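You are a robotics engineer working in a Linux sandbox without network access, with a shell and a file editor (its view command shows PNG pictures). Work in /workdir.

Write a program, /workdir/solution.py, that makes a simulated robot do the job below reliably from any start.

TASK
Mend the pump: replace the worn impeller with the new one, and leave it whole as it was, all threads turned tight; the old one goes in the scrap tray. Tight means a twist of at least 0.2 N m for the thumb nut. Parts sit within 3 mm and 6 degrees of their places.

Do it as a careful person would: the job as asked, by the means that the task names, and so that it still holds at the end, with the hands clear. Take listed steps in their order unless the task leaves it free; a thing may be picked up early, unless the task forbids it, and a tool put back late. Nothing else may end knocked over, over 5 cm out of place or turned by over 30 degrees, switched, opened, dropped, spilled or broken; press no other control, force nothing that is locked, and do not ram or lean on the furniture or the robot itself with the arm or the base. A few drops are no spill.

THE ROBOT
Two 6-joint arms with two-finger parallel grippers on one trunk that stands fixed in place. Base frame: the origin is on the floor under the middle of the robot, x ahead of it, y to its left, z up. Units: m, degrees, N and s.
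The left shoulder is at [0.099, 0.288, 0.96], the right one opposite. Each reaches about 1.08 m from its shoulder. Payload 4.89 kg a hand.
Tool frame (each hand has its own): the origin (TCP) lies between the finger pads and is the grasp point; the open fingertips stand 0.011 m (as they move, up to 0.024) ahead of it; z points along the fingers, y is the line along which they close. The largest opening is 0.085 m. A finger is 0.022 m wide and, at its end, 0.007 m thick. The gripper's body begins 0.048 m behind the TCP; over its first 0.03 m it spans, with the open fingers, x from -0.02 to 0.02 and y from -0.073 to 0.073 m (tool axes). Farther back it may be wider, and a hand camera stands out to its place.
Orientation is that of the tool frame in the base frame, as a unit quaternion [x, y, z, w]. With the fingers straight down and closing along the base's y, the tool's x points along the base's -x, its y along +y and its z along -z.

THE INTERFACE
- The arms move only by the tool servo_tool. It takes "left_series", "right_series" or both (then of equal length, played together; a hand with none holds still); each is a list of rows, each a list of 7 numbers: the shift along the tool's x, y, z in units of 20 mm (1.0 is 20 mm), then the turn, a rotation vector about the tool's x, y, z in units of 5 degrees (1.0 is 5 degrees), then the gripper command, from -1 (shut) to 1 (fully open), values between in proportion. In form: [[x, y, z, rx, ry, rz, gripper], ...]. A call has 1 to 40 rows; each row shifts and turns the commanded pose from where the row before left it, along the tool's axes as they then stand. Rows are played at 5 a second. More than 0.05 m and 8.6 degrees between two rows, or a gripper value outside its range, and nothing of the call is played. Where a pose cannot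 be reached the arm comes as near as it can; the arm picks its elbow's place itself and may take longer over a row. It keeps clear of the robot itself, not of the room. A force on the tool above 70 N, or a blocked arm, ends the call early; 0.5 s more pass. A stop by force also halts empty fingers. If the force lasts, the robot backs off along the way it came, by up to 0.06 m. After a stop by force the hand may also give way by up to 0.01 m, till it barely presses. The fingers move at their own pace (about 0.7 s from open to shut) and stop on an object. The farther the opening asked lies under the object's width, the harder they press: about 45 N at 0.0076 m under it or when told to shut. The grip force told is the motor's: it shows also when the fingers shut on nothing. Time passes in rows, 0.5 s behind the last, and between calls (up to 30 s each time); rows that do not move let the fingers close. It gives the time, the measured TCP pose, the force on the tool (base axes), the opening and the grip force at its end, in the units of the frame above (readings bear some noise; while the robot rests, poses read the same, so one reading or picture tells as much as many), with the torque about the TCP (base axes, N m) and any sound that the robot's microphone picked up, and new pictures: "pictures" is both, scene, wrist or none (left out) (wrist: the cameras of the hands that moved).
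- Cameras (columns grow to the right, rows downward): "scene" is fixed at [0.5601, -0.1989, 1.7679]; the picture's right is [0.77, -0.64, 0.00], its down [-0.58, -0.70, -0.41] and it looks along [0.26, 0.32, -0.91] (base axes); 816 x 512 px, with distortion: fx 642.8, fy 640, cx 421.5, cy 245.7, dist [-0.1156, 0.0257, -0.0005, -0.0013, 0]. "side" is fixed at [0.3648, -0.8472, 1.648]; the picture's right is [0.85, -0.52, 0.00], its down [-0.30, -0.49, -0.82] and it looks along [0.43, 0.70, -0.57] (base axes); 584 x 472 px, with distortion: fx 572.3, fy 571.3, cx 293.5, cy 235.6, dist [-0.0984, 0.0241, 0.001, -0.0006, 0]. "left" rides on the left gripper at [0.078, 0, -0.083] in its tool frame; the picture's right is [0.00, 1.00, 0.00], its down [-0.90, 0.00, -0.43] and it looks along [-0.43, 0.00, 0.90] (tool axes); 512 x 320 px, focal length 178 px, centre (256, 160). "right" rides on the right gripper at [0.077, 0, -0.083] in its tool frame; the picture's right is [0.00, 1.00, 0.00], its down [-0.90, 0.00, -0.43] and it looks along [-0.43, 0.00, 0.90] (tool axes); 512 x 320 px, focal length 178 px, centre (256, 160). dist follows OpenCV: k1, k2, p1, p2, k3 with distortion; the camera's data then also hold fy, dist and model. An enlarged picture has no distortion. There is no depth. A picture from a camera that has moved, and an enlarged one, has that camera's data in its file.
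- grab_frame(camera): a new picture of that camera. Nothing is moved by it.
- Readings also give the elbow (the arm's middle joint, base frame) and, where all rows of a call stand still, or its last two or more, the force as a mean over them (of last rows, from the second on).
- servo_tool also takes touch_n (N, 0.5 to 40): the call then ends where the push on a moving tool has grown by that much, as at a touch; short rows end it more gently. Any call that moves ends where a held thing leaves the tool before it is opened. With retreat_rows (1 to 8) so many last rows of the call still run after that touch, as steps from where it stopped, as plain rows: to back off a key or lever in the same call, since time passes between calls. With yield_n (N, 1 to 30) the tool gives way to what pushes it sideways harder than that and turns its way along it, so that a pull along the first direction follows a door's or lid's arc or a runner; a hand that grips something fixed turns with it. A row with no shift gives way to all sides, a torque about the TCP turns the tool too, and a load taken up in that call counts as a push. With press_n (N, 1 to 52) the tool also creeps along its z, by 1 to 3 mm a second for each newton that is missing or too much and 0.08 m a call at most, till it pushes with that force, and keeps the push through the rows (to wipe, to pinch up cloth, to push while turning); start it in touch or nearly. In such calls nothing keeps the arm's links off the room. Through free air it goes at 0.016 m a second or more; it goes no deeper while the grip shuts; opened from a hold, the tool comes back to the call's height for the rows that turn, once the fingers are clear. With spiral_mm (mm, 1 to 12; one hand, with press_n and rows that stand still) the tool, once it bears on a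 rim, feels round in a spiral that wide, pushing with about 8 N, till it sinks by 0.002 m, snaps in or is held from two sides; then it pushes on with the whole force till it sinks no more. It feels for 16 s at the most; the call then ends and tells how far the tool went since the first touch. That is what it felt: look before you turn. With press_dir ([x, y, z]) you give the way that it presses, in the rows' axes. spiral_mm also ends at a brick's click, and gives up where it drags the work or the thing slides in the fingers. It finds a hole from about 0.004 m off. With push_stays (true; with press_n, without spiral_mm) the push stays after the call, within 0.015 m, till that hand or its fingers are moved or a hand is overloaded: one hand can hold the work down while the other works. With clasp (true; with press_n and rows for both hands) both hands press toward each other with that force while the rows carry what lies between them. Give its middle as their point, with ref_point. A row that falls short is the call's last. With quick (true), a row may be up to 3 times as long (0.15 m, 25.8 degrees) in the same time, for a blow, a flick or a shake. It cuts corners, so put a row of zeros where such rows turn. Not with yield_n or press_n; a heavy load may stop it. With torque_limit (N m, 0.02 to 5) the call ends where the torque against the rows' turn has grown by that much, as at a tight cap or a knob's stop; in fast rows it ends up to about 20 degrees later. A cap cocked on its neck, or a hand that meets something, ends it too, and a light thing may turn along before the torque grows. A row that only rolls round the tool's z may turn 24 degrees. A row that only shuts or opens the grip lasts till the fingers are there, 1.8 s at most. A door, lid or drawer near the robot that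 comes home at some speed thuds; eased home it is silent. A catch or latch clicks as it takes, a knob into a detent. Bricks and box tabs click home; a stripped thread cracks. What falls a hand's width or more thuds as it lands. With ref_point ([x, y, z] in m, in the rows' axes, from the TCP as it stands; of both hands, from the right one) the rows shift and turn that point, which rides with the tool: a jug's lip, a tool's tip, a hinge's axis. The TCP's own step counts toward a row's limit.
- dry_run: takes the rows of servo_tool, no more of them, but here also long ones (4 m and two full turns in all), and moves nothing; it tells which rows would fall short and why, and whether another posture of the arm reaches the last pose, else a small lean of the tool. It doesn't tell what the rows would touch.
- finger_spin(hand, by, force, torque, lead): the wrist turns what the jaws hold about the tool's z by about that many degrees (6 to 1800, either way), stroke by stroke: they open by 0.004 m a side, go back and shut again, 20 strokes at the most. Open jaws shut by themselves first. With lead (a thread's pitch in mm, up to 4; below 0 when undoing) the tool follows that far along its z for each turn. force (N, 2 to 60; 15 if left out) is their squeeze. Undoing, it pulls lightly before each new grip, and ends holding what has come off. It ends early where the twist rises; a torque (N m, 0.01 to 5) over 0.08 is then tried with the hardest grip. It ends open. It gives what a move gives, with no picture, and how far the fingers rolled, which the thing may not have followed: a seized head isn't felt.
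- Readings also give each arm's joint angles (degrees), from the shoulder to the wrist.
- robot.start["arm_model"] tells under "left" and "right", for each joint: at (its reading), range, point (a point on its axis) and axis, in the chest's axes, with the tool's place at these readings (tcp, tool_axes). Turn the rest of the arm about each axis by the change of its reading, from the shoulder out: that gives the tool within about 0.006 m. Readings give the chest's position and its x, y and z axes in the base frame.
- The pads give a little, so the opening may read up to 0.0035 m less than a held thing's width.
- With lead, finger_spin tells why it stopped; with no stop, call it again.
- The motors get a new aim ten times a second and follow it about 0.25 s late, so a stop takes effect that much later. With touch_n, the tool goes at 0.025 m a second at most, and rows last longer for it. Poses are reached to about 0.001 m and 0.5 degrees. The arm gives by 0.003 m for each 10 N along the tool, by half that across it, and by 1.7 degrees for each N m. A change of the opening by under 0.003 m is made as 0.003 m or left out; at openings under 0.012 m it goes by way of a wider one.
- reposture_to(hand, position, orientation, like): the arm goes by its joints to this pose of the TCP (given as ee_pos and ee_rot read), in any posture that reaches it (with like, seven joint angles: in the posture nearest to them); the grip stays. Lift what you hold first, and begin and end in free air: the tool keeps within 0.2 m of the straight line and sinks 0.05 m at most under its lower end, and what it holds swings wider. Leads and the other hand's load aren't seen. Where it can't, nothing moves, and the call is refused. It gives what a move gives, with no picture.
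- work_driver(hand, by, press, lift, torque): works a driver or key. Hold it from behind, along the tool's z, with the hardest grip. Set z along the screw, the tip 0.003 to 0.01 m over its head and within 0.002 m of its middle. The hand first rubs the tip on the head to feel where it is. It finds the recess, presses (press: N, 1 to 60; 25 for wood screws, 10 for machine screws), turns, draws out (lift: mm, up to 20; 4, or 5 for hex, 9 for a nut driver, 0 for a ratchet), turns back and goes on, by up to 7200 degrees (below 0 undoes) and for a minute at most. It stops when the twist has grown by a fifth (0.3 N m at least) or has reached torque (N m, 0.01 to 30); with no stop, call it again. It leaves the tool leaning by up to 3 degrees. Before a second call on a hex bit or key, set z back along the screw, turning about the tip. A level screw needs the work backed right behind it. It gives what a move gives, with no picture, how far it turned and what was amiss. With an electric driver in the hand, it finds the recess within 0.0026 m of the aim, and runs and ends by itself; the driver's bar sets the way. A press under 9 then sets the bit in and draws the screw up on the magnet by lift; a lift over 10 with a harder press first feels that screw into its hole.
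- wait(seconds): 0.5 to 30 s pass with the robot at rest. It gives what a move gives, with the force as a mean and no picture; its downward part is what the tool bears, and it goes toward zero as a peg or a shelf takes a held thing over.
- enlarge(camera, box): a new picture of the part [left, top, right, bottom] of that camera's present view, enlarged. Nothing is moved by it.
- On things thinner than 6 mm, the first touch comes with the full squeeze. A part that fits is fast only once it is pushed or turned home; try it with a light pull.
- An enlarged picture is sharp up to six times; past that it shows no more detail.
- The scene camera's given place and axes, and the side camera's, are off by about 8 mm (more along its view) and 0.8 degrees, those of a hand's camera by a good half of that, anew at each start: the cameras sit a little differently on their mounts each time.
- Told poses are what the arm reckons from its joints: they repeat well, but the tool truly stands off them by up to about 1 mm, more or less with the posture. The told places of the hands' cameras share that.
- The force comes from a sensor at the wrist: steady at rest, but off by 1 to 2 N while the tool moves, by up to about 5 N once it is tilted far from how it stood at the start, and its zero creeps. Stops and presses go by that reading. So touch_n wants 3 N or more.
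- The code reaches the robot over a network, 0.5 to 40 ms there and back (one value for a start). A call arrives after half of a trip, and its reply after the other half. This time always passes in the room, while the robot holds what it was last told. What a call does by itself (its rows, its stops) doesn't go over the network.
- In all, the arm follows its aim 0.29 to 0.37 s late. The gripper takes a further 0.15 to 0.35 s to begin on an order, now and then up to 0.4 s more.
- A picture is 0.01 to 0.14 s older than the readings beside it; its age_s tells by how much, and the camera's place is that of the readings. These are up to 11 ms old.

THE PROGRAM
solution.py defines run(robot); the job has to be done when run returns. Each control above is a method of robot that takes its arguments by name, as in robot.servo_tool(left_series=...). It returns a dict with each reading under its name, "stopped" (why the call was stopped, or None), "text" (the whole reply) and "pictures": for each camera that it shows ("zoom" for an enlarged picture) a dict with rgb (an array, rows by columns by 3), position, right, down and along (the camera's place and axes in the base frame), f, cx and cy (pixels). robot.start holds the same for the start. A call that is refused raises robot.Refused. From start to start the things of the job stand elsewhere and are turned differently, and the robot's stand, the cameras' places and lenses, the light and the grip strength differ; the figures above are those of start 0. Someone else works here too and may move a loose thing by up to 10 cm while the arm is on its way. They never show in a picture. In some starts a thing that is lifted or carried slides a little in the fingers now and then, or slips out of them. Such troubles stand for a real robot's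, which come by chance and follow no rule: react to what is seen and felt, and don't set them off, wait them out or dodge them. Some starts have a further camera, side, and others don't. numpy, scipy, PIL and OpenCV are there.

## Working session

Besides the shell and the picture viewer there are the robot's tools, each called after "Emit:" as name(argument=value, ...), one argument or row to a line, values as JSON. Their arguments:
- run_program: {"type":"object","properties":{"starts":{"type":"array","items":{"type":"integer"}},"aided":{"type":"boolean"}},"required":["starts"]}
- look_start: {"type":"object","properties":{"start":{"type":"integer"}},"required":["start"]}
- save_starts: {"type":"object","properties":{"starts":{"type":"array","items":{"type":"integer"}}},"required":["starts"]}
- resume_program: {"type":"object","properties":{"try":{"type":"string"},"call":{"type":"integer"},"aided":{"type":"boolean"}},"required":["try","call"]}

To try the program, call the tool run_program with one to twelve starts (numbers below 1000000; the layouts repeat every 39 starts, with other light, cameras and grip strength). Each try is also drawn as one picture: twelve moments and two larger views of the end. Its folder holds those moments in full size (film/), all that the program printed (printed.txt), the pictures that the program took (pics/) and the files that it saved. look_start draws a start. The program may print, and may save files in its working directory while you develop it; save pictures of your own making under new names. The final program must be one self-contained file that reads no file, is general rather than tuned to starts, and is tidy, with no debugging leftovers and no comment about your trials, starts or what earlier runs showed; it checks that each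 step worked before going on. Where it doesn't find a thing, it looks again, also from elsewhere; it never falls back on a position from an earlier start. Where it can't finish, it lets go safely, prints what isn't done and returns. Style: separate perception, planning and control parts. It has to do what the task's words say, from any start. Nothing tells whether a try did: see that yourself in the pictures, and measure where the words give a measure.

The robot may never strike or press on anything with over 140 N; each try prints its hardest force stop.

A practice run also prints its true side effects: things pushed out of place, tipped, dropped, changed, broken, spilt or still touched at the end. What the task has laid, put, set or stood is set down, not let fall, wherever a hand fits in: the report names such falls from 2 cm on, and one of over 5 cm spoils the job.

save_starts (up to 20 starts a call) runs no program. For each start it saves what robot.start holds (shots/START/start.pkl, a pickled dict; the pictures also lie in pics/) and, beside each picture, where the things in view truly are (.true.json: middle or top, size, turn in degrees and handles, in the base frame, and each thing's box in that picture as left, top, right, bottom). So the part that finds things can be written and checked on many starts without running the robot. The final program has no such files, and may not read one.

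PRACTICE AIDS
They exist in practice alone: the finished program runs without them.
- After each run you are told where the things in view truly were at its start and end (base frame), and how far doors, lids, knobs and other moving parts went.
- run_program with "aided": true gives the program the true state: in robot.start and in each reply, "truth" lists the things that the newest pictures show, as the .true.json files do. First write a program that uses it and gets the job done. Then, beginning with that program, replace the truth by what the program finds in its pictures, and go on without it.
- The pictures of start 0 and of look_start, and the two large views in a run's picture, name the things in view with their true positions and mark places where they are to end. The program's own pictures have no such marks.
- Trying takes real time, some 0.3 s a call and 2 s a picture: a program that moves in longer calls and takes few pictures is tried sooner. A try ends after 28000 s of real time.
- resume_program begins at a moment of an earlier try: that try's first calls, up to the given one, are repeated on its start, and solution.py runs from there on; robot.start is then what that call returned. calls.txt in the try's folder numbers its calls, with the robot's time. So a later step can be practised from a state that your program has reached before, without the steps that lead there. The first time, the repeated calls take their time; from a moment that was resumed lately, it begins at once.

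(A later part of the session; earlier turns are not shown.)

```bash
cd /workdir && cat src/c_planning.py src/d_control.py
```

```text
# ======================================================================================
# Planning
# ======================================================================================

TILTS = (0, 10, -10, 18, -18, 26, -26, 32, -32)   # of the hand against the thing that it takes
ALL_TILTS = range(-178, 180, 5)
TILT_RANGE = (-58, 32)   # in which the hand and its camera stay clear of the bench
MAX_TWIST = 168          # of the wrist's last joint, either way
WIDE_OPEN = 85 * MM
HOVER = 0.06


@dataclass(eq=False)
class Thing:
    """A thing of the job: where it was last seen or left, and where it sits in the pump."""
    name: str
    shape: Shape
    place: np.ndarray = None
    seat: np.ndarray = None
    lost: bool = False

    def middle(self):
        return apply(self.place, self.shape.middle)

    def outline(self):
        return apply(self.place, self.shape.points)

    def askew(self):
        return np.radians(lean_of(self.place)) * self.shape.radius > 2.5 * MM

    def in_doubt(self, what_happened):
        """Mark the thing as one to be looked for anew; gives the setback to raise."""
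        self.lost = True
        return Setback(f"the {self.name} {what_happened}")

    def height_over_seat(self):
        return self.place[2, 3] - self.seat[2, 3]

    def over_seat(self):
        return (not self.lost and self.seat is not None and apart(self.place, self.seat) < 4 * MM
                and -4 * MM < self.height_over_seat() < 10 * MM)


def hand_pose(position, yaw, tilt=0.0):
    """Fingers down, the camera behind them as seen along the yaw, their tips tilted forward."""
    return upright(position, yaw) @ pose(turn=(0, 180 - tilt, 0))


def withdrawn(tool, height):
    """The tool's pose, raised by about this height along the faces of the fingers."""
    return raised(tool, height) @ pose((0, -height * tool[2, 1], 0))


class Reach:
    """Where one arm can put its hand."""

    LINKS, WRIST_ASIDE, WRIST_AHEAD, HAND = 0.817, 0.134, 0.1, 0.242
    EASY_RANGE = 0.87

    def __init__(self, start, side):
        first_joint = np.array(start["arm_model"][side]["point"][0])
        self.shoulder = np.array(start["chest position"]) + first_joint @ np.array(start["chest axes"])
        self.sense = 1 if side == "left" else -1

    def bearing(self, position):
        x, y = position[:2] - self.shoulder[:2]
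        return np.degrees(np.arctan2(y, x))

    def plane(self, tool):
        """The bearing of the upright plane in which the arm's links lie."""
        wrist = apply(tool, (0, 0, -self.HAND))
        aside = np.arcsin(min(self.WRIST_ASIDE / norm(wrist[:2] - self.shoulder[:2]), 1))
        return self.bearing(wrist) + self.sense * np.degrees(aside)

    def twist(self, tool):
        return wrapped(yaw_of(tool) - self.plane(tool))

    def twisted(self, position, twist):
        """The upright hand pose at this position with the wrist's last joint at this angle."""
        return hand_pose(position, self.plane(hand_pose(position, 0)) + twist)

    def wrist_joints(self, tool):
        """The end of the forearm, and the middles of the wrist's joints from there to the hand."""
        aside = upright(yaw=self.plane(tool))[:3, 1]
        ahead = np.cross(tool[:3, 2], aside)
        last = apply(tool, (0, 0, -self.HAND))
        first = last - self.WRIST_AHEAD * ahead / norm(ahead)
        return np.array([first + self.sense * self.WRIST_ASIDE * aside, first, last])

    def bulk(self, tool, body):
        """Points on the body, given in the tool's frame, and on the undersides of the wrist's housings."""
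        undersides = [(x, y, -0.06) for x, y in product((-0.04, 0, 0.04), repeat=2)]
        return np.vstack([apply(tool, body), *(joint + undersides for joint in self.wrist_joints(tool))])

    def slack(self, tool):
        """How much shorter than the straight arm the links stand."""
        return self.LINKS - norm(self.wrist_joints(tool)[0] - self.shoulder)

    def allows(self, tool):
        return (min(self.slack(tool), self.slack(raised(tool, 0.03))) > 7 * MM and abs(self.twist(tool)) < MAX_TWIST
                and self.wrist_joints(tool)[:, 2].min() > tool[2, 3] + 0.075)

    def drawn_in(self, tool):
        """The pose, moved toward the shoulder as far as it takes to reach it."""
        tool = tool.copy()
        inward = self.shoulder[:2] - tool[:2, 3]
        for _ in range(500):
            if self.slack(tool) > 6 * MM:
                break
            tool[:2, 3] += inward / norm(inward) * MM
        return tool

    def way(self, start, goal, step, turn=8.0):
        """Poses from start to goal, in even steps, turning the way round that the wrist allows."""
        swing = self.twist(goal) - self.twist(start) + self.plane(goal) - self.plane(start)
        rest = turn_of(inv(start) @ upright(yaw=-swing) @ goal)
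        shift = goal[:3, 3] - start[:3, 3]
        count = int(max(norm(shift) / step, (abs(swing) + norm(rest)) / turn) + 0.999) or 1
        return [nudged(start @ pose(turn=share * rest), np.r_[share * shift, 0, 0, share * swing])
                for share in np.arange(count + 1) / count]


@cache
def hand_points(gap):
    """Points on the outside of the gripper and its camera, in the tool's frame."""
    tip, half = finger_tip(gap) / MM, gap / MM / 2
    slabs = [(tip, -11, 11, half + 8), (tip - 20, -11, 11, half + 11), (tip - 40, -18, 18, half + 21),
             (-48, -20, 20, 73), (-78, -40, 40, 73), (-62, 58, 100, 22), (-100, -50, 100, 45), (-240, -60, 60, 60)]
    return np.array([(x, y, z) for z, x0, x1, y1 in slabs
                     for x in np.linspace(x0, x1, int((x1 - x0) / 14) + 2)
                     for y in np.linspace(-y1, y1, int(y1 / 7) + 2)]) * MM


def posts(things):
    """The things as upright cylinders: rows of x, y, radius and the height of the top."""
    rows = [np.zeros((0, 4))]
    for thing in things:
        if lean_of(thing.place) < 10:
            tops, radii = apply(thing.place, thing.shape.solids[:, [0, 1, 4]]), thing.shape.solids[:, 2]
        else:
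            tops, radii = thing.outline()[::3], 4 * MM
        rows.append(np.insert(tops, 2, radii, axis=1))
    return np.vstack(rows)


def clearance(points, obstacles):
    near = (obstacles[:, :2] > points[:, :2].min(0) - 0.06) & (obstacles[:, :2] < points[:, :2].max(0) + 0.06)
    obstacles = obstacles[near.all(1)]
    beside = norm(points[:, None, :2] - obstacles[:, :2], axis=2) - obstacles[:, 2]
    return np.maximum(beside, points[:, None, 2] - obstacles[:, 3]).min(initial=1.0)


def travel_height(reach, way, body, obstacles, floor, margin=0.018):
    """The lowest height of the TCP at which the body, given in the tool's frame, passes over everything."""
    height = -np.inf
    for tool in way:
        points = reach.bulk(tool, body)
        near = norm(points[:, None, :2] - obstacles[:, :2], axis=2) < obstacles[:, 2] + margin
        height = max(height, tool[2, 3] + (np.where(near, obstacles[:, 3], floor) - points[:, None, 2]).max())
    return height + margin


def resting_places(shape, centre, reach, obstacles, level):
    """Positions round the centre near which a fallen thing may lie: on the bench, or on something that stands on it."""
    tile = 3.6 * shape.radius
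    steps = tile * np.arange(-round(reach / tile), round(reach / tile) + 1)
    positions = []
    for xy in centre[:2] + list(product(steps, steps)):
        tops = obstacles[norm(obstacles[:, :2] - xy, axis=1) < obstacles[:, 2] + tile / 2, 3]
        storeys = np.unique(np.round((np.r_[level, tops] - level) / (0.3 * shape.radius)))
        positions += [np.r_[xy, level + storey * 0.3 * shape.radius] for storey in storeys]
    return positions


def hidden_share(thing, eye, obstacles):
    return hidden_by_solids(np.insert(obstacles, 3, 0, axis=1), thing.outline(), eye).mean()


def opening_for(shape, grip):
    return min(shape.pinch(grip)[0] + 16 * MM, WIDE_OPEN)


def awkwardness(reach, shape, place, grip, obstacles):
    """A cost of having the open hand round a thing: infinite if it cannot be, high if it is close to something."""
    tool = place @ grip
    if not reach.allows(tool):
        return np.inf
    points = reach.bulk(tool, hand_points(opening_for(shape, grip)))
    crowding = max(0.0, 0.015 - clearance(points, obstacles))
    digging = max(0.0, apply(place, shape.points)[:, 2].min() - points[:, 2].min())
    return abs(reach.twist(tool)) / 180 + 200 * crowding + 2000 * digging + 30 * max(0.0, 0.025 - reach.slack(tool))


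def grip_pose(shape, yaw, tilt=0.0):
    """The tool's pose, in the thing's frame, that pinches it on its axis with the tips at their height."""
    pad, cos, sin = 6 * MM, np.cos(np.radians(tilt)), np.sin(np.radians(tilt))
    width, tip_height = shape.pinch(hand_pose((0, 0, 0), yaw, tilt))
    height = tip_height + pad * cos + np.copysign(11 * MM * sin, cos)
    return hand_pose((0, 0, height), yaw, tilt) @ pose((0, 0, pad - finger_tip(width)))


def lean_left(tilt):
    """The lean that a thing held at this tilt keeps when the hand turns it as far upright as it may."""
    beyond = wrapped(tilt - np.mean(TILT_RANGE))
    return beyond - np.clip(beyond, -np.ptp(TILT_RANGE) / 2, np.ptp(TILT_RANGE) / 2)


def resting_pose(shape, hold, spot, yaw):
    """The pose in which a hand with this yaw sets the held thing down at the spot, as near upright as it can."""
    grip = inv(hold)
    attitude = upright(yaw=yaw - yaw_of(grip)) @ pose(turn=lean_left(tilt_of(grip)) * grip[:3, 1])
    return shape.resting(attitude, spot)


def plan_release(reach, shape, hold, goals, obstacles):
    """Of these poses for the held thing, the one that suits the arm best, and its cost."""
    costs = [awkwardness(reach, shape, goal, inv(hold), obstacles) for goal in goals]
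    return goals[int(np.argmin(costs))], min(costs)


def plan_grasp(arms, thing, tilts, obstacles, goals=None, worst=np.inf):
    """The arm and grip pose that take the thing best, and can bring it upright or to one of the goals; or None."""
    shape, options = thing.shape, []
    yaws = range(0, 360, 180 if shape is COVER else 15 if lean_of(thing.place) < 1 else 5)
    for tilt, yaw in product((tilt for tilt in tilts if abs(tilt) < 90 or len(shape.pinches) > 1), yaws):
        grip = grip_pose(shape, yaw, tilt)
        tool, lean = thing.place @ grip, lean_left(tilt)
        if TILT_RANGE[0] - 3 < tilt_of(tool) < TILT_RANGE[1] + 3:
            cost = (max(abs(tilt_of(tool)), abs(wrapped(tilt - lean))) / 12 + abs(lean) / 6 + 5 * abs(tool[2, 1])
                    + (0.6 if shape.period and yaw % 90 else 0))
            options += [(cost + 0.2 * rank, arm, grip) for rank, arm in enumerate(arms)]
    best, best_cost = None, worst
    for cost, arm, grip in sorted(options, key=lambda option: option[0]):
        if cost < best_cost:
            cost += awkwardness(arm.reach, shape, thing.place, grip, obstacles)
        if cost < best_cost and goals is not None:
            cost += plan_release(arm.reach, shape, inv(grip), goals, obstacles[:0])[1]
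        if cost < best_cost:
            best, best_cost = (arm, grip), cost
    return best


def any_yaw(position):
    return [upright(position, yaw) for yaw in range(0, 360, 15)]


def seat_poses(part):
    """The poses in which a part goes into its seat."""
    return [part.seat @ upright(yaw=yaw) for yaw in np.arange(0, 360, part.shape.period or 360)]


def free_spot(bench, shape, obstacles, reaches, near):
    """A roomy place on the bench that all these arms reach, not far from the given pose."""
    cells = bench.cells[::2, ::2].reshape(-1, 2)
    room, inland = bench.room[::2, ::2].ravel(), bench.inland[::2, ::2].ravel()
    farthest = np.max([norm(cells - reach.shoulder[:2], axis=1) for reach in reaches], axis=0)
    usable = (room > shape.radius) & (farthest < Reach.EASY_RANGE)
    cells, room, inland, farthest = cells[usable], room[usable], inland[usable], farthest[usable]
    elbow_room = (norm(cells[:, None] - obstacles[:, :2], axis=2) - obstacles[:, 2]).min(1)
    merit = (np.minimum(elbow_room - shape.radius, 0.045) + 0.6 * np.minimum(room - shape.radius, 0.08)
             + 0.4 * np.minimum(inland, 0.14) - 0.08 * norm(cells - near[:2, 3], axis=1) - 0.15 * farthest)
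    merit[np.minimum(room, elbow_room) < shape.radius + 0.008] = -np.inf
    if merit.max(initial=-np.inf) == -np.inf:
        raise Unfinished("there is no free place on the bench")
    return np.r_[cells[merit.argmax()], bench.height]


# ======================================================================================
# Control
# ======================================================================================

STROKE = 2 * MAX_TWIST
STROKE_RISE = 1 * MM * STROKE / 360
THREAD_LENGTH = 6.5 * MM
NUT_OPENING = NUT.width + 9 * MM   # wider fingers would brush the cover
SNUG, TIGHT = 0.15, 0.32           # N m


class Arm:
    """One arm: its moves, its fingers and what they hold."""

    def __init__(self, robot, side):
        self.robot, self.side = robot, side
        self.reach = Reach(robot.start, side)
        self.load, self.hold = None, None   # the held thing and its pose in the tool's frame
        self._read(robot.start)
        self.aim = self.tool                # the commanded pose, from which the next row starts
        self.opening = min(self.gap, WIDE_OPEN)
        self.camera = HandCamera(robot, self)

    def _read(self, reply):
        self.tool = pose(reply[f"{self.side}_ee_pos"])
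        self.tool[:3, :3] = Rotation.from_quat(reply[f"{self.side}_ee_rot"]).as_matrix()
        self.gap = reply[f"{self.side}_finger_gap"]
        self.force = np.array(reply[f"{self.side}_wrist_force"])
        self.torque = reply[f"{self.side}_ft_torque"][2]

    def _row(self, shift=(0, 0, 0), turn=(0, 0, 0)):
        return [*(float(value) / 0.02 for value in shift), *(float(value) / 5 for value in turn),
                float(self.opening) / 0.0425 - 1]

    def _rows_to(self, goal, step):
        way = self.reach.way(self.aim, goal, step)
        changes = [inv(before) @ after for before, after in zip(way, way[1:])]
        return [self._row(change[:3, 3], turn_of(change)) for change in changes]

    def _rolling_rows(self, angle, rise=0.0, pace=24.0):
        """Rows that turn the upright hand anticlockwise, seen from above, about its own axis."""
        count = int(abs(angle) / pace + 0.999) or 1
        return [self._row((0, 0, -rise / count), (0, 0, -np.clip(angle / count, -pace, pace)))] * count

    def _play(self, rows, **options):
        """Play the rows; tells why they were stopped, if they were."""
        stopped = None
        while rows and not stopped:
            reply = self.robot.servo_tool(**{f"{self.side}_series": rows[:40]}, **options)
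            self._read(reply)
            for row in np.array(rows[:40]):
                self.aim = self.aim @ pose(row[:3] * 0.02, row[3:6] * 5)
            rows, stopped = rows[40:], reply["stopped"]
            if stopped or "press_n" in options:
                self.aim = self.tool
            if self.load is not None:
                self.load.place = self.tool @ self.hold
                if self.gap < self.load.shape.pinch(inv(self.hold))[0] - 5 * MM:
                    thing, self.load = self.load, None
                    raise thing.in_doubt("slipped out of the fingers")
        return stopped

    def _heed_readings(self):
        """In free air the tool stands at its aim but for friction, so the readings correct the aim in part."""
        miss = inv(self.aim) @ self.tool
        part = 0.4 if norm(miss[:3, 3]) < 4 * MM else 1.0
        self.aim = self.aim @ pose(part * miss[:3, 3], part * turn_of(miss))

    def move(self, goal, step=0.03):
        for _ in range(2):
            stopped = self._play(self._rows_to(goal, step) + [self._row()])
            if stopped or norm(self.force) > 12:
                raise Setback(f"the {self.side} hand ran into something")
            self._heed_readings()
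            if norm(self.tool[:3, 3] - goal[:3, 3]) < 6 * MM:
                return
        raise Setback(f"the {self.side} hand did not get where it should")

    def settle(self, goal, tolerance=0.35 * MM):
        """Move, and correct until the readings agree with the goal."""
        for _ in range(4):
            self.move(goal, 0.015)
            if apart(self.tool, goal) < tolerance and norm(turn_of(inv(self.tool) @ goal)) < 0.6:
                return

    def feel(self, goal, step=2 * MM, force=5.0):
        """Move slowly toward the goal; tells whether something was touched on the way."""
        return bool(self._play(self._rows_to(goal, step), touch_n=force))

    def wriggle(self):
        """Press the held part down, feeling round for its hole."""
        self._play([self._row()] * 3, press_n=10, spiral_mm=3)

    def set_fingers(self, opening):
        if min(opening, WIDE_OPEN) != self.opening:
            self.opening = min(opening, WIDE_OPEN)
            self._play([self._row()])

    def shut_on(self, thing):
        width = thing.shape.pinch(inv(thing.place) @ self.tool)[0]
        self.set_fingers(0.0)
        for _ in range(2):
            if abs(self.gap - width) < 2 * MM:
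                return
            self._play([self._row()] * 2)
        self.set_fingers(width + 9 * MM)
        raise thing.in_doubt("is not felt between the fingers")

    def take_up(self, thing):
        """Count the thing between the shut fingers as held."""
        self.load, self.hold = thing, inv(self.tool) @ thing.place
        self.hold[1, 3] = 0

    def release(self, opening):
        self.load = None
        self.set_fingers(opening)

    def regrip_nut(self, nut, twist):
        """Let go of a nut on its stud, wind the wrist to this twist, and grip it again."""
        position = apply(raised(nut.seat, nut.height_over_seat()) @ grip_pose(NUT, 0), (0, 0, 0))
        self.set_fingers(NUT_OPENING)
        now = self.reach.twist(self.aim)
        self._play(self._rows_to(self.reach.twisted(position, now), 5 * MM) + self._rolling_rows(twist - now))
        self._heed_readings()
        self.shut_on(nut)

    def undo_stroke(self):
        """Turn the gripped nut one stroke up its thread, then pull lightly; tells whether it came free."""
        pull, height, force = 3 * MM, self.tool[2, 3] + STROKE_RISE, self.force[2]
        if self._play(self._rolling_rows(STROKE, STROKE_RISE) + [self._row((0, 0, -pull))] + [self._row()] * 2):
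            raise Setback("the nut does not turn")
        if self.tool[2, 3] - height > 0.6 * pull and force - self.force[2] < 3:
            return True
        self._play([self._row((0, 0, pull))])
        return False

    def tighten_stroke(self):
        """Turn the gripped nut one stroke down its thread, pressing lightly; tells whether it became snug."""
        return bool(self._play([self._row((0, 0, MM))] + self._rolling_rows(-STROKE, -STROKE_RISE), torque_limit=SNUG))

    def tighten(self):
        """Turn the gripped nut slowly; tells whether it bears the twist, and whether it did so from the first."""
        twist, torque = self.reach.twist(self.tool), self.torque
        stopped = self._play(self._rolling_rows(-170, 0, 4.5), torque_limit=TIGHT)
        at_once = bool(stopped) and twist - self.reach.twist(self.tool) < 22
        return at_once or abs(self.torque - torque) > 0.8 * TIGHT, at_once
```

```bash
cd /workdir && sed -n 1,330p src/e_job.py
```

```text
# ======================================================================================
# The job
# ======================================================================================

USUAL_BENCH_HEIGHT = 0.73
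NO_OBSTACLES = np.zeros((0, 4))
TALLEST_PART = COVER.height
ATTEMPTS = 8
LOOKOUTS = ((0, 0, 0), (0, 0.12, -90), (0, -0.12, 90), (-0.12, 0, 160), (0, 0.3, 0), (0, -0.3, 0))   # x, y, twist


class Workshop:
    """Both arms and all cameras, with what is known of the things: looking, taking and putting."""

    def __init__(self, robot):
        self.arms = [Arm(robot, side) for side in ("left", "right")]
        self.fixed_cameras = [FixedCamera(robot, name) for name in ("scene", "side") if name in robot.start["pictures"]]
        self.things, self.bench, self.pump = [], None, None
        self.working = None   # the arm that is out over the bench

    # ---- moving

    def level(self):
        return self.pump.place[2, 3]

    def obstacles(self, but=None):
        return posts(thing for thing in self.things if thing is not but)

    def surroundings(self, but):
        return np.vstack([self.obstacles(but), self.bench.strangers])

    def arm_for(self, place):
        """The arm that holds something, else the one at the pump unless the other reaches the place better."""
        def stretch(arm):
            return max(norm(arm.reach.shoulder[:2] - place[:2, 3]), Reach.EASY_RANGE)

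        return min(self.arms, key=lambda arm: (arm.load is None, stretch(arm)))

    def safe_height(self, arm, way):
        body = hand_points(arm.gap)
        if arm.load is not None:
            body = np.vstack([body, apply(arm.hold, arm.load.shape.points)])
        return travel_height(arm.reach, way, body, self.obstacles(arm.load), self.level() + TALLEST_PART - 0.015)

    def travel(self, arm, goal):
        """Bring the hand, and what it holds, to the goal: up, over all that is known, and down."""
        if self.working not in (None, arm):
            self.rest(self.working)
        self.working = arm
        goal = arm.reach.drawn_in(goal)
        height = self.safe_height(arm, arm.reach.way(arm.tool, goal, 0.015))
        corners = [raised(end, height - end[2, 3]) for end in (arm.tool, goal) if end[2, 3] < height - 3 * MM]
        for corner in corners + [goal]:
            arm.move(arm.reach.drawn_in(corner), 0.04 if arm.load is None else 0.03)

    def rest(self, arm):
        """Take the hand out of the way, and out of the fixed cameras' view of the bench."""
        goal = arm.reach.twisted(arm.reach.shoulder + [0.42, 0.1 * arm.reach.sense, 0.08], 0)
        if self.pump is None:
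            arm.move(goal, 0.04)
        else:
            self.travel(arm, goal)
        self.working = None

    def back_off(self, arm, height=0.03):
        arm.move(arm.reach.drawn_in(withdrawn(arm.tool, height)), 0.015)

    def viewpoint(self, arm, place, height, twist=0):
        return arm.reach.twisted(place[:3, 3] + [0, 0, height], twist)

    # ---- measuring the pump

    def survey(self):
        """Find the pump and measure it, and the cameras against it. Gives the scene camera's view."""
        for arm in self.arms:
            self.rest(arm)
        views = [camera.view() for camera in self.fixed_cameras]
        ahead = upright((0.85, 0, USUAL_BENCH_HEIGHT))
        for view in chain(views, (arm.camera.view() for arm in self.arms)):
            place = find_pump(view, ahead, 0.5)
            if place is not None:
                break
        else:
            raise Setback("the pump is not to be seen")
        self.pump = Thing("pump", WHOLE_PUMP, levelled(place))
        self.things = [self.pump]
        self.arms.sort(key=lambda arm: norm(arm.reach.shoulder[:2] - place[:2, 3]))
        self.feel_pump(self.arms[0])
        self.measure_pump(self.arms[0])
        self.calibrate_helper(self.arms[1])
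        for camera, view in zip(self.fixed_cameras, views):
            place = find(view, WHOLE_PUMP, self.pump.place, 0.06, 5, UNSURE_HEIGHT, count=2)
            if place is not None:
                view.frame = self.pump.place @ inv(place) @ view.frame
                camera.frame = view.frame
        return views[0]

    def feel_pump(self, arm):
        """Find the pump from close by, and learn its height by touching its top."""
        top = WHOLE_PUMP.height
        for twist in (0, -60, 60):
            self.travel(arm, self.viewpoint(arm, self.pump.place, top + 0.1, twist))
            place = find_pump(arm.camera.view(WHOLE_PUMP, self.pump.place, 0.03), self.pump.place, 0.06)
            if place is not None:
                break
        else:
            raise Setback("the pump is not to be seen from close by")
        self.pump.place = levelled(place)
        arm.set_fingers(0.0)
        on_top = self.viewpoint(arm, place, top + finger_tip(0))
        arm.move(arm.reach.drawn_in(raised(on_top, 0.025)))
        if not arm.feel(raised(on_top, -0.025), force=4):
            raise Setback("the fingers did not touch the top of the pump")
        self.pump.place[2, 3] = arm.tool[2, 3] - finger_tip(0) - top
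        self.back_off(arm)
        arm.set_fingers(WIDE_OPEN)

    def sight_pump(self, arm):
        view = arm.camera.view(WHOLE_PUMP, self.pump.place, 5 * MM)
        place = find_pump(view, self.pump.place, 0.04, 8)
        if place is None:
            raise Setback(f"the {arm.side} hand's camera does not find the pump")
        return view, place

    def measure_pump(self, arm):
        """Look at the pump from all round, which also shows how the hand's camera sits."""
        top, sightings = WHOLE_PUMP.height, []
        for twist, aside in ((-150, 0.03), (-75, -0.03), (0, 0.0), (75, 0.03), (150, -0.03)):
            beside = upright(self.pump.place[:3, 3], arm.reach.bearing(self.pump.place[:3, 3])) @ pose((0, aside, 0))
            arm.move(arm.reach.drawn_in(self.viewpoint(arm, beside, top + 0.055, twist)))
            sightings.append(self.sight_pump(arm))
        views, places = zip(*sightings)
        arm.camera.learn_bias(views)
        places = [arm.camera.bias @ place for place in places]
        place, arm.camera.mount, share = calibrate(views, WHOLE_PUMP, places, self.pump.place, STANDING)
        if share < GOOD_FIT:
            raise Setback("the views of the pump do not agree")
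        self.pump.place = place

    def calibrate_helper(self, arm):
        """The other hand's camera needs less exactness: one look at the measured pump does."""
        self.travel(arm, self.viewpoint(arm, self.pump.place, WHOLE_PUMP.height + 0.07, -14 * arm.reach.sense))
        view, place = self.sight_pump(arm)
        arm.camera.mount = calibrate([view], WHOLE_PUMP, [place], self.pump.place, FIXED)[1]

    # ---- looking for things

    def vacant(self, thing, place):
        """Whether the thing could lie at this pose: over the bench, and not deep inside another."""
        others = posts(other for other in self.things if other is not thing and not other.lost)
        depth = 0 if thing.shape is TRAY else -clearance(apply(place, [thing.shape.middle]), others)
        return depth < 0.35 * thing.shape.height and (self.bench is None or self.bench.carries(place))

    def spot(self, view, thing, centre, reach):
        """The pose at which a view shows the thing standing on the bench, within reach of the centre; or None."""
        place = find(view, thing.shape, levelled(centre, self.level()), reach, play=STANDING + [0, 0, 0.004, 0, 0, 0],
                     allowed=partial(self.vacant, thing), count=10)
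        return None if place is None else levelled(place, self.level())

    def spot_tumbled(self, views, thing, centre, reach):
        positions = resting_places(thing.shape, centre, reach, self.obstacles(thing), self.level())
        return find_tumbled(views, thing.shape, positions, partial(self.vacant, thing))

    def spot_from_afar(self, thing, centre):
        """What each fixed camera makes of where the thing stands, with the hands out of the way."""
        if self.working is not None:
            self.rest(self.working)
        return [self.spot(camera.view(), thing, centre, 0.6) for camera in self.fixed_cameras]

    def sightings(self, thing):
        """What one view after another, from all round its last place, makes of where a thing lies."""
        last = levelled(thing.place, self.level())
        if not thing.lost:
            yield thing.place
        for number, (x, y, twist) in enumerate(LOOKOUTS):
            centre = pose((x, y, 0)) @ last
            arm = self.arm_for(centre)
            self.travel(arm, self.viewpoint(arm, centre, 0.21, twist))
            whole, near = arm.camera.view(), arm.camera.view(thing.shape, centre, 0.11)
            yield self.spot(whole, thing, last, 0.35)
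            if thing.seat is not None:
                yield find(near, thing.shape, thing.seat, 0.02, play=UNSURE_HEIGHT, count=3)
            if thing.shape is not TRAY:
                yield from islice(self.spot_tumbled([near], thing, centre[:3, 3], 0.22), 3)
            if number == 0:
                yield from self.spot_from_afar(thing, last)

    def inspect(self, thing):
        """Look at a thing closely from two sides; gives the pose in which it lies, or None."""
        def lowest(twist):
            goal = arm.reach.drawn_in(arm.reach.twisted(thing.middle(), twist))
            return raised(goal, self.safe_height(arm, [goal]) - goal[2, 3])

        def hidden(goal):
            return round(5 * hidden_share(thing, apply(goal, arm.camera.in_tool[:3, 3]), self.obstacles(thing)))

        arm, views = self.arm_for(thing.place), []
        arm.set_fingers(WIDE_OPEN)
        for goal in sorted(map(lowest, (40, -40, 100, -100, 150, -150)), key=hidden)[:2]:
            self.travel(arm, goal)
            views.append(arm.camera.view(thing.shape, thing.place, 0.02))
        return next(self.spot_tumbled(views, thing, thing.middle(), 0), None)

    def seek(self, thing):
        """Find out where and how a thing lies."""
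        print(f"Looking for the {thing.name}.")
        last = thing.place
        for place in self.sightings(thing):
            if place is not None and thing.shape is not TRAY:
                thing.place = place
                place = self.inspect(thing)
            thing.place, thing.lost = last if place is None else place, place is None
            if place is not None:
                if not thing.askew():
                    thing.place = levelled(place, self.level() if place[2, 3] < self.level() + 3 * MM else None)
                return
        raise Setback(f"the {thing.name} is not to be found")

    def sight(self, arm, thing):
        """Measure a standing thing with the camera of the hand that hovers over it; tells whether it is there."""
        view = arm.camera.view(thing.shape, thing.place, 0.015)
        for play in (STANDING, UNSURE_HEIGHT):
            place = find(view, thing.shape, levelled(thing.place), 0.02, play=play, count=3)
            if place is not None:
                thing.place = place
                break
        thing.lost = place is None
        return not thing.lost

    def check_hold(self, arm):
        """See how the held thing sits in the fingers; tells whether that could be made out."""
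        hold = find_in_fingers(arm.camera.view_of_load(), arm.load.shape, arm.hold)
        if hold is not None:
            arm.hold = hold
        return hold is not None

    # ---- taking and putting

    def retrieve(self, thing):
        """If a thing is lost, find it; if it has toppled, stand it up, in as many steps as that takes."""
        for _ in range(6):
            if thing.lost or thing.askew():
                self.seek(thing)
            if not thing.askew():
                return
            print(f"The {thing.name} lies tilted by {lean_of(thing.place):.0f} degrees.")
            chosen = plan_grasp(self.arms, thing, ALL_TILTS, self.surroundings(thing))
            if chosen is None:
                raise Setback(f"the {thing.name} cannot be taken as it lies")
            arm, grip = chosen
            self.hover(arm, thing, grip)
            view = arm.camera.view(thing.shape, thing.place, 0.015)
            thing.place = fit([view], thing.shape, thing.place, LOOSE / 5, 3 * MM).place
            self.grasp(arm, thing, grip)
            self.put_aside(arm, self.arms)
        raise Setback(f"the {thing.name} will not stand")

    def hover(self, arm, thing, grip):
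        if arm.load is None:
            arm.set_fingers(opening_for(thing.shape, grip))
        self.travel(arm, withdrawn(thing.place @ grip, HOVER))

    def approach(self, thing, plan):
        """Hover over a thing until it is seen standing where the plan has it; gives that plan."""
        for _ in range(8):
            self.retrieve(thing)
            arm, grip = chosen = plan()
            self.hover(arm, thing, grip)
            expected = thing.place
            if (self.sight(arm, thing) and apart(thing.place, expected) < 8 * MM
                    and abs(wrapped(yaw_of(thing.place) - yaw_of(expected))) < 10):
                return chosen
        raise Setback(f"the {thing.name} could not be pinned down")

    def reach_down(self, arm, thing, grip):
        """From hovering over a thing, bring the open fingers round it."""
        goal = thing.place @ grip
        depth = thing.outline()[:, 2].max() - apply(goal, hand_points(arm.gap))[:, 2].min()
        arm.settle(withdrawn(goal, min(depth + 8 * MM, HOVER)), 0.8 * MM)
        if arm.feel(goal, 4 * MM) and arm.tool[2, 3] > goal[2, 3] + 2 * MM:
            raise thing.in_doubt("is not reached, as the fingers met something")

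    def grasp(self, arm, thing, grip):
        """From hovering over a thing, take hold of it, if a last look shows it between the fingers."""
        self.reach_down(arm, thing, grip)
        view = arm.camera.view(thing.shape, thing.place, 8 * MM)
        if fit([view], thing.shape, thing.place, LOOSE / 5, 2 * MM).share < 0.8 * GOOD_FIT:
            raise thing.in_doubt("is not seen between the fingers")
        arm.shut_on(thing)
        self.lift(arm, thing)

    def lift(self, arm, thing):
        arm.take_up(thing)
        if arm.feel(raised(arm.tool, 0.024), 5 * MM, 15):
            arm.release(arm.gap + 9 * MM)
            raise thing.in_doubt("does not come away")

    def take(self, thing, arms, tilts, goals=None):
        """Take a thing so that it can be brought to one of the goals, by way of the bench if need be."""
        def plan():
            nonlocal direct
            in_pump = thing.over_seat()
            around = NO_OBSTACLES if in_pump else self.surroundings(thing)
            chosen = plan_grasp(arms, thing, (0,) if in_pump else tilts, around, goals, worst=4)
            direct = chosen is not None
            chosen = chosen or plan_grasp(self.arms, thing, (0,) if in_pump else TILTS, around)
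            if chosen is None:
                raise Unfinished(f"the {thing.name} lies out of reach")
            return chosen

        direct = False
        for _ in range(3):
            arm, grip = self.approach(thing, plan)
            self.grasp(arm, thing, grip)
            if direct:
                return arm
            self.put_aside(arm, self.arms)
        raise Setback(f"no good grip on the {thing.name} was found")

    def bring_over(self, arm, goals, height):
        """Carry the held thing to this height over the handiest of the goals; gives that goal."""
        goal, cost = plan_release(arm.reach, arm.load.shape, arm.hold, goals, self.surroundings(arm.load))
        if cost == np.inf:
            raise Setback(f"the {arm.load.name} cannot be brought there as it is held")
        self.travel(arm, raised(goal, height) @ inv(arm.hold))
        return goal

    def set_down(self, arm, spot):
        """Lower the held thing, as upright as the hand can turn it, until it rests at the spot; see how it stands."""
        thing, height = arm.load, TALLEST_PART + 5 * MM
```

```bash
cd /workdir && sed -n 330,600p src/e_job.py; cat dev/dbg.py dev/drops.py dev/build.sh dev/lg.sh
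```

```text
        thing, height = arm.load, TALLEST_PART + 5 * MM
        self.bring_over(arm, [resting_pose(thing.shape, arm.hold, spot, yaw) for yaw in range(0, 360, 15)], height)
        seen = self.check_hold(arm)
        goal = resting_pose(thing.shape, arm.hold, spot, yaw_of(arm.tool))
        arm.move(arm.reach.drawn_in(raised(goal, height) @ inv(arm.hold)), 0.015)
        if not arm.feel(raised(goal, -0.015) @ inv(arm.hold), 4 * MM):
            raise Setback(f"the {thing.name} found nothing to stand on")
        early = thing.place[2, 3] - goal[2, 3]
        if seen and early > 12 * MM:
            self.bench.keep_off(goal, thing.shape.radius)
            raise Setback(f"something is in the way of the {thing.name}")
        arm.release(opening_for(thing.shape, inv(arm.hold)))
        thing.place = raised(goal, early if seen and early > 5 * MM else 0)
        self.back_off(arm, HOVER)
        if not thing.askew() and not self.sight(arm, thing):
            raise Setback(f"the {thing.name} does not stand where it was put")

    def put_aside(self, arm, arms):
        """Put the held thing on a free place of the bench that these arms reach."""
        thing, reaches = arm.load, [each.reach for each in arms]
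        self.set_down(arm, free_spot(self.bench, thing.shape, self.obstacles(thing), reaches, thing.place))

    def recover(self):
        """After a setback: get the hand clear, and put whatever it holds on the bench."""
        arm = self.working
        if arm is None:
            return
        if arm.load is None:
            arm.set_fingers(max(arm.opening, arm.gap + 9 * MM))
        self.back_off(arm)
        if arm.load is not None:
            self.put_aside(arm, {arm, self.arms[0]})

    def leave(self):
        """Let go safely and take the hand away."""
        self.recover()
        if self.working is not None:
            self.rest(self.working)


class Repair:
    """The steps of the job. Each checks its result, and can be begun anew after a setback."""

    def __init__(self, robot):
        self.shop = Workshop(robot)
        self.arm = None   # the arm that works at the pump
        self.nuts = [Thing("first nut", NUT), Thing("second nut", NUT)]
        self.cover, self.plate = Thing("cover", COVER), Thing("inlet plate", PLATE)
        self.worn, self.new = Thing("worn impeller", WORN_IMPELLER), Thing("new impeller", NEW_IMPELLER)
        self.tray = Thing("scrap tray", TRAY)

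    def steps(self):
        def each(words, step, parts):
            return [(words.format(part.name), partial(step, part)) for part in parts]

        return [("find the pump, the new impeller and the tray", self.get_ready),
                *each("take off the {}", self.take_off, [*self.nuts, self.cover]),
                ("take off the inlet plate", self.take_off_plate),
                ("put the worn impeller in the scrap tray", self.scrap),
                *each("fit the {}", self.fit_part, [self.new, self.plate, self.cover]),
                ("make sure of the inlet plate", self.make_sure_of_plate),
                ("start the first nut", partial(self.run_down, self.nuts[0], 5)),
                *each("screw down the {}", self.screw_down, self.nuts[::-1]),
                ("tighten both nuts", self.tighten_nuts)]

    def attempt(self, step):
        for number in range(ATTEMPTS):
            try:
                if number:
                    self.shop.recover()
                return step()
            except Setback as setback:
                print(f"Setback: {setback}.")
        raise Unfinished("there were too many setbacks")

    def get_ready(self):
        shop = self.shop
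        view = shop.survey()
        self.arm, pump = shop.arms[0], shop.pump
        seats = {self.nuts[0]: (STUD_Y, NUT_Z), self.nuts[1]: (-STUD_Y, NUT_Z),
                 self.cover: (0, COVER_Z), self.plate: (0, PLATE_Z), self.worn: (0, IMPELLER_Z)}
        for part, (y, z) in seats.items():
            part.place = part.seat = pump.place @ pose((0, y * MM, z * MM))
        for thing in (self.new, self.tray):
            thing.place = shop.spot(view, thing, pump.place, 0.7)
            if thing.place is None:
                thing.place, thing.lost = pump.place, True
                shop.seek(thing)
        shop.bench = Bench(view, pump.place, [pump, self.new, self.tray])
        pump.shape = PUMP_BODY
        shop.things += [*seats, self.new, self.tray]

    def reach_for_nut(self, nut):
        """Bring the open fingers round a nut on its stud; tells whether it is on its stud."""
        def plan():
            return self.arm, inv(nut.place) @ self.arm.reach.twisted(apply(nut.place @ grip_pose(NUT, 0), (0, 0, 0)), 0)

        self.shop.retrieve(nut)
        if nut.over_seat():
            _, grip = self.shop.approach(nut, plan)
        if nut.over_seat():
            self.arm.set_fingers(NUT_OPENING)
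            self.shop.reach_down(self.arm, nut, grip)
        return nut.over_seat()

    def unscrew(self, nut):
        """With the fingers round a nut on its stud, undo it and lift it off."""
        arm = self.arm
        for _ in range(12):
            arm.regrip_nut(nut, -MAX_TWIST)
            if arm.undo_stroke():
                nut.place = arm.tool @ inv(grip_pose(NUT, 0))
                return self.shop.lift(arm, nut)
            nut.place = raised(nut.seat, min(nut.height_over_seat() + STROKE_RISE, THREAD_LENGTH))
        raise nut.in_doubt("does not come off")

    def take_off(self, part):
        shop, arm = self.shop, self.arm
        shop.retrieve(part)
        if clearance(part.outline(), shop.surroundings(part)) > 0.015:
            return
        if part.shape is NUT and self.reach_for_nut(part):
            self.unscrew(part)
        else:
            arm = shop.take(part, shop.arms, TILTS)
        shop.put_aside(arm, {arm, self.arm})

    def take_off_plate(self):
        """The plate may stick in the cover, which then stands on it; it goes back into the pump with the cover."""
        shop, plate = self.shop, self.plate
        if plate.over_seat() and self.cover.place[2, 3] > shop.level() + 5 * MM:
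            shop.travel(self.arm, shop.viewpoint(self.arm, plate.seat, plate.shape.height + HOVER))
            if not shop.sight(self.arm, plate):
                print("The inlet plate has come away with the cover, and is left in it.")
                return shop.things.remove(plate)
        self.take_off(plate)

    def make_sure_of_plate(self):
        """If the plate was left in the cover and has dropped out of it since, fit it by itself."""
        shop, plate = self.shop, self.plate
        if plate not in shop.things and any(place is not None for place in shop.spot_from_afar(plate, plate.seat)):
            self.attempt(partial(self.take_off, self.cover))
            shop.things.append(plate)
            for part in (plate, self.cover):
                self.attempt(partial(self.fit_part, part))

    def in_tray(self):
        inside = apply(inv(self.tray.place), self.worn.place[:3, 3])
        return (abs(inside[:2]) < TRAY_INSIDE - 0.02).all() and abs(inside[2] - TRAY_FLOOR) < 5 * MM

    def scrap(self):
        shop, worn, tray = self.shop, self.worn, self.tray

        def floor():
            return tray.place[:3, 3] + [0, 0, TRAY_FLOOR]

        def plan():
            goal, cost = plan_release(arm.reach, worn.shape, arm.hold, any_yaw(floor()), shop.bench.strangers)
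            if cost == np.inf:
                raise Setback("the tray has moved out of this hand's reach")
            return arm, inv(tray.place) @ raised(goal, 0.02) @ inv(arm.hold)

        if self.new.seat is None:
            shop.approach(worn, lambda: plan_grasp([self.arm], worn, (0,), NO_OBSTACLES))
            if not worn.over_seat():
                raise Setback("the worn impeller is not to be seen on its shaft")
            self.new.seat = worn.seat = upright(worn.seat[:3, 3], yaw_of(worn.place))
        shop.retrieve(tray)
        arm = shop.take(worn, shop.arms, TILTS, any_yaw(floor()))
        shop.approach(tray, plan)
        shop.set_down(arm, floor())
        if not (shop.sight(arm, tray) and self.in_tray()):
            raise Setback("the worn impeller is not seen in the tray")

    def insert(self, part, entry, rest=0.0):
        """Lower a part into its seat, from this height over it down to the height where it comes to rest."""
        shop, arm = self.shop, self.arm
        shop.take(part, [arm], (0,), seat_poses(part))
        goal = shop.bring_over(arm, seat_poses(part), entry + 0.012)
        for _ in range(3):
            if not shop.check_hold(arm) or lean_of(arm.tool @ arm.hold) > 8:
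                raise Setback(f"the {part.name} does not sit in the fingers as it should")
            arm.settle(raised(goal, entry + 4 * MM) @ inv(arm.hold))
            arm.feel(raised(goal, rest - 4 * MM) @ inv(arm.hold))
            if part.place[2, 3] > goal[2, 3] + rest + 2.5 * MM:
                arm.wriggle()
            if part.place[2, 3] < goal[2, 3] + rest + 2.5 * MM:
                arm.release(NUT_OPENING if part.shape is NUT else opening_for(part.shape, inv(arm.hold)))
                part.place = raised(goal, rest)
                return
            arm.move(raised(arm.tool, goal[2, 3] + entry + 0.012 - part.place[2, 3]), 0.01)
        raise Setback(f"the {part.name} does not go into its place")

    def check_seated(self, part):
        def sits_right(place):
            turn = wrapped(yaw_of(place) - yaw_of(expected), part.shape.period) if part.shape.period else 0
            return norm(place[:3, 3] - expected[:3, 3]) < 2.7 * MM and max(lean_of(place), abs(turn)) < 5

        shop, arm, expected = self.shop, self.arm, part.place
        shop.back_off(arm)
        shop.travel(arm, shop.viewpoint(arm, expected, grip_pose(part.shape, 0)[2, 3] + HOVER))
        view = arm.camera.view(part.shape, expected, 0.01)
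        place = find(view, part.shape, expected, 5 * MM, play=LOOSE, count=2)
        if place is None:
            raise part.in_doubt("is not seen in its place")
        centred = fit([view], part.shape, upright(expected[:3, 3], yaw_of(place)), CENTRED, 3 * MM)
        if not sits_right(place) and not (centred.share > GOOD_FIT and sits_right(centred.place)):
            raise part.in_doubt("does not sit right")

    def fit_part(self, part):
        if part in self.shop.things:
            self.insert(part, {NEW_IMPELLER: 21 * MM, PLATE: 11 * MM, COVER: 20 * MM}[part.shape])
            self.check_seated(part)

    def run_down(self, nut, strokes):
        """Set a nut on its stud if need be and turn it down by so many strokes at most; tells whether it is snug."""
        arm, snug = self.arm, False
        if not self.reach_for_nut(nut):
            self.insert(nut, (STUD_TOP - NUT_Z) * MM, THREAD_LENGTH)
        while strokes and not snug:
            arm.regrip_nut(nut, MAX_TWIST)
            snug, strokes = arm.tighten_stroke(), strokes - 1
            nut.place = raised(nut.seat, 0 if snug else max(nut.height_over_seat() - STROKE_RISE, 0))
        arm.set_fingers(NUT_OPENING)
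        return snug

    def screw_down(self, nut):
        if not self.run_down(nut, 10):
            raise nut.in_doubt("does not get snug")
        self.check_seated(nut)

    def tighten(self, nut):
        """Tighten a nut until it bears the twist; tells whether it did so without giving way."""
        if not self.reach_for_nut(nut):
            raise Setback(f"the {nut.name} is not on its stud")
        for grips in range(6):
            self.arm.regrip_nut(nut, 90)
            bears, at_once = self.arm.tighten()
            if at_once or (bears and grips):
                self.arm.set_fingers(NUT_OPENING)
                nut.place = nut.seat
                self.check_seated(nut)
                return at_once and not grips
        raise nut.in_doubt("does not get tight")

    def tighten_nuts(self):
        """Go from nut to nut until tightening the one has left the other tight."""
        self.tighten(self.nuts[0])
        for nut in self.nuts[::-1] * 2:
            if self.tighten(nut):
                break


def run(robot):
    repair = Repair(robot)
    steps = repair.steps()
    try:
        while steps:
            repair.attempt(steps[0][1])
            print(f"Done: {steps.pop(0)[0]}.")
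    except (Unfinished, robot.Refused) as reason:
        print(f"Giving up, as {reason}. Not done: {'; '.join(name for name, _ in steps)}.")
    try:
        repair.attempt(repair.shop.leave)
    except (Unfinished, robot.Refused) as reason:
        print(f"The hand could not be taken away, as {reason}.")


# ---- debug harness (development only)
import pickle as _pickle, time as _time, traceback as _tb, sys as _sys
np.set_printoptions(precision=1, suppress=True, linewidth=220)
import builtins as _b
_LOG = []
def print(*a):
    line = " ".join(map(str, a)); _LOG.append(line)
    if not line.startswith((" ", "Done")): _b.print(f"[{_S['n']}] " + line[:150] if "Traceback" not in line else line)
_S = {"n": 0, "t": 0.0, "truth": {}, "k": 0}
def _show(p): return None if p is None else np.r_[p[:3, 3] * 1000, turn_of(p)]
def _stack():
    return ">".join(f.name for f in _tb.extract_stack()[:-2] if not f.name.startswith(("_", "<")) and f.name not in ("run", "attempt", "call") and "solution" in f.filename)
def _name(shape): return next(k for k, v in globals().items() if v is shape)
def _overlay(view, shape, place, tag):
    k = 1.5 if view.size[0] < 900 else 1
    im = cv2.resize(np.clip(view.image, 0, 255).astype("u1")[:, :, ::-1], None, fx=k, fy=k)
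    if place is not None:
        w = apply(place, shape.points); seen = view.sees(w) & ~hidden_by_solids(shape.solids, shape.points, apply(inv(place), view.frame[:3, 3]))
        for (u, v), s in zip((view.project(w) + .5) * k - .5, seen):
            if abs(u) < 1e4 and abs(v) < 1e4: cv2.circle(im, (int(u * 16), int(v * 16)), 18, (0, 255, 0) if s else (255, 0, 255), -1, cv2.LINE_AA, 4)
    _S["k"] += 1
    cv2.putText(im, f"{_S['n']} {tag}", (3, 20), 0, 0.7, (255, 255, 0), 2)
    cv2.imwrite(f"o{_S['n']:03d}_{_S['k']:03d}_{tag.split()[0]}.jpg", im)
def _keep(view, shape, guess, result, kind, *more):
    v = dict(view.__dict__); v["image"] = cv2.imencode(".png", np.clip(view.image + .5, 0, 255).astype("u1"))[1]
    if v["load"] is not None: v["load"] = (_name(v["load"][0]), v["load"][1])
    _pickle.dump(dict(view=v, shape=_name(shape), guess=guess, result=result, kind=kind, more=more, stack=_stack()), open(f"v{_S['n']:03d}_{_S['k']:03d}_{kind}_{_name(shape)}.pkl", "wb"))
class _Robot:
    def __init__(self, robot): self._r = robot; self.start = robot.start; self.Refused = robot.Refused
    def __getattr__(self, name):
        def call(**kw):
            r = getattr(self._r, name)(**kw); _S["n"] += 1; _S["t"] = r.get("time", _S["t"])
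            if name == "servo_tool":
                s = "left" if "left_series" in kw else "right"
                T = pose(r[s + "_ee_pos"]); T[:3, :3] = Rotation.from_quat(r[s + "_ee_rot"]).as_matrix()
                opt = {k: v for k, v in kw.items() if "series" not in k}
                print(f"  #{_S['n']} t{r['time']:.0f} {s[0]} {len(kw[s + '_series'])}r {opt or ''} p{T[:3, 3] * 1000} yaw{yaw_of(T):.1f} lean{lean_of(T):.1f} j7 {r[s + '_joint angles'][6]:.0f} gap{r[s + '_finger_gap'] * 1000:.1f} F{np.array(r[s + '_wrist_force'])} Tz{r[s + '_ft_torque'][2]:.3f} {_stack()}"
                      + (" STOP " + r['stopped'].replace("stopped in ", "").replace("; the commanded pose is now the measured one", "").replace("the force on the tool changed by as much as was asked", "touch").replace("the torque grew by the amount asked", "torque") if r["stopped"] else "") + "".join(" ** " + l for l in r["text"].splitlines() if l.strip() and "joints allow" not in l and not l.startswith(("left_", "right_", "time", "chest", "truth", "stopped"))and len(l) < 300))
            else:
                print(f"  #{_S['n']} {name} {kw} {_stack()}")
            for th in r.get("truth") or []:
                if "centre" not in th: continue
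                key = (th["name"], tuple(th["centre"]), th.get("tilt"), th.get("yaw"))
                if key not in _S["truth"] and name != "servo_tool":
                    _S["truth"][key] = 1; print("      truth", th["name"], th["centre"], "yaw", th.get("yaw"), "tilt", th.get("tilt"), "foot", th.get("foot_top_z"))
            return r
        return call
_find, _fif, _run, _calibrate, _seated = find, find_in_fingers, run, calibrate, Repair.check_seated
def find(view, shape, guess, reach, *a, **k):
    t = _time.process_time(); p = _find(view, shape, guess, reach, *a, **k)
    share = match(view, shape, p, 2.5).share if p is not None else 0
    print(f"    find {_name(shape)} guess {_show(guess)} -> {_show(p)} share {share:.2f} ({_time.process_time() - t:.1f}s)")
    _overlay(view, shape, p if p is not None else guess, f"{_name(shape)} {share:.2f}"); _keep(view, shape, guess, p, "find", reach, k.get("play"))
    return p
def find_in_fingers(view, shape, hold):
    t = _time.process_time(); p = _fif(view, shape, hold)
    share = match(view, shape, p, 2.5).share if p is not None else 0
    print(f"    held {_name(shape)} at {hold[:3, 3] * 1000} change {None if p is None else np.r_[(p - hold)[:3, 3] * 1000, turn_of(p @ inv(hold))]} share {share:.2f} ({_time.process_time() - t:.1f}s)")
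    _overlay(view, shape, p if p is not None else hold, f"held{_name(shape)} {share:.2f}"); _keep(view, shape, hold, p, "held")
    return p
def calibrate(*a):
    r = _calibrate(*a); print("    calibrate", _show(r[0]), "mount", np.array2string(_show(r[1]), precision=2), "share", round(r[2], 2)); return r
_fit, _tumbled = fit, find_tumbled
def fit(views, shape, guess, play, doubt):
    r = _fit(views, shape, guess, play, doubt)
    who = _sys._getframe(1).f_code.co_name
    if who.startswith(("check", "grasp", "retrieve")):
        print(f"    {who} {_name(shape)} {np.r_[(r.place - guess)[:3, 3] * 1000, turn_of(r.place @ inv(guess))]} share {r.share:.2f}"); _overlay(views[0], shape, r.place, f"{who}{_name(shape)} {r.share:.2f}"); _keep(views[0], shape, guess, r.place, who)
    return r
def find_tumbled(views, shape, positions, allowed):
    t = _time.process_time(); ps = list(_tumbled(views, shape, positions, allowed)); p = ps[0] if ps else None
    if len(ps) > 1: print("    also", [((apply(q, shape.middle) * 1000).round().tolist(), round(lean_of(q))) for q in ps[1:4]])
    shares = [round(float(_fit([v], shape, p, LOOSE / 5, 2 * MM).share), 2) if p is not None else 0 for v in views]
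    print(f"    tumbled {_name(shape)} {len(positions)} places -> {None if p is None else (apply(p, shape.middle) * 1000, 'lean', round(lean_of(p)), p[:3, 2].round(2).tolist())} share {shares} ({_time.process_time() - t:.1f}s)")
    for v, sh in zip(views, shares):
        _overlay(v, shape, p, f"tumbled{_name(shape)} {sh}"); _keep(v, shape, None, p, "tumbled", positions)
    return iter(ps)
_heed = Arm._heed_readings
def _heeding(self):
    print(f"      miss {(self.tool - self.aim)[:3, 3] * 1000} {turn_of(self.tool @ inv(self.aim))}"); _heed(self)
Arm._heed_readings = _heeding
def run(robot):
    t = _time.time()
    try: _run(_Robot(robot))
    except Exception: print(_tb.format_exc())
    print("sim", _S["t"], "real", round(_time.time() - t), "calls", _S["n"])
    open("log.txt", "w").write("\n".join(_LOG))

# ---- practice only: let parts go on purpose, to try the recovery
_bring = Workshop.bring_over
_D = {}
def _dropping(self, arm, goals, height):
    thing = arm.load
    if not _D:
        _D["rng"] = np.random.default_rng(int(abs(self.pump.place[:3, 3].sum()) * 1e7) % 100000)
    rng = _D["rng"]
    _D.setdefault(thing.name, int(rng.integers(1, 3)) if thing.name != "new impeller" else 1)
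    _D[thing.name] -= 1
    if _D[thing.name] == 0:
        share = rng.uniform(0.3, 0.9)
        tool = hand_pose(arm.tool[:3, 3] * (1 - share) + goals[0][:3, 3] * share, yaw_of(arm.tool), rng.choice([-55, -40, -25, 25]))
        if not arm.reach.allows(raised(tool, 0.05)):
            tool = hand_pose(tool[:3, 3], yaw_of(arm.tool), 0)
        tool = raised(tool, self.safe_height(arm, [tool]) - tool[2, 3] + rng.uniform(0, 0.02))
        self.travel(arm, tool)
        arm.release(arm.gap + 0.02)
        raise thing.in_doubt("was let go for the test")
    return _bring(self, arm, goals, height)
Workshop.bring_over = _dropping
#!/bin/bash
cd /workdir
cat src/[a-e]_*.py > solution.py
if [ "$1" != clean ]; then cat dev/dbg.py >> solution.py; fi
if [ "$1" = drops ]; then cat dev/drops.py >> solution.py; fi
python3 -c "import ast,sys; ast.parse(open('/workdir/solution.py').read())" && wc -l solution.py
#!/bin/bash
# lg.sh RUN FROM TO
awk -v a="$2" -v b="$3" '{ if (match($0, /^  #[0-9]+/)) n = substr($0, 4, RLENGTH - 3) + 0; if (n >= a && n <= b) print }' /workdir/runs/$1/log.txt | grep -v "miss " | sed -E 's/[a-z_]+>([a-z_]+>)*([a-z_]+>[a-z_]+>[a-z_]+)/\2/; s/np.float64//g; s/array//g' | cut -c1-${4:-210}
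```

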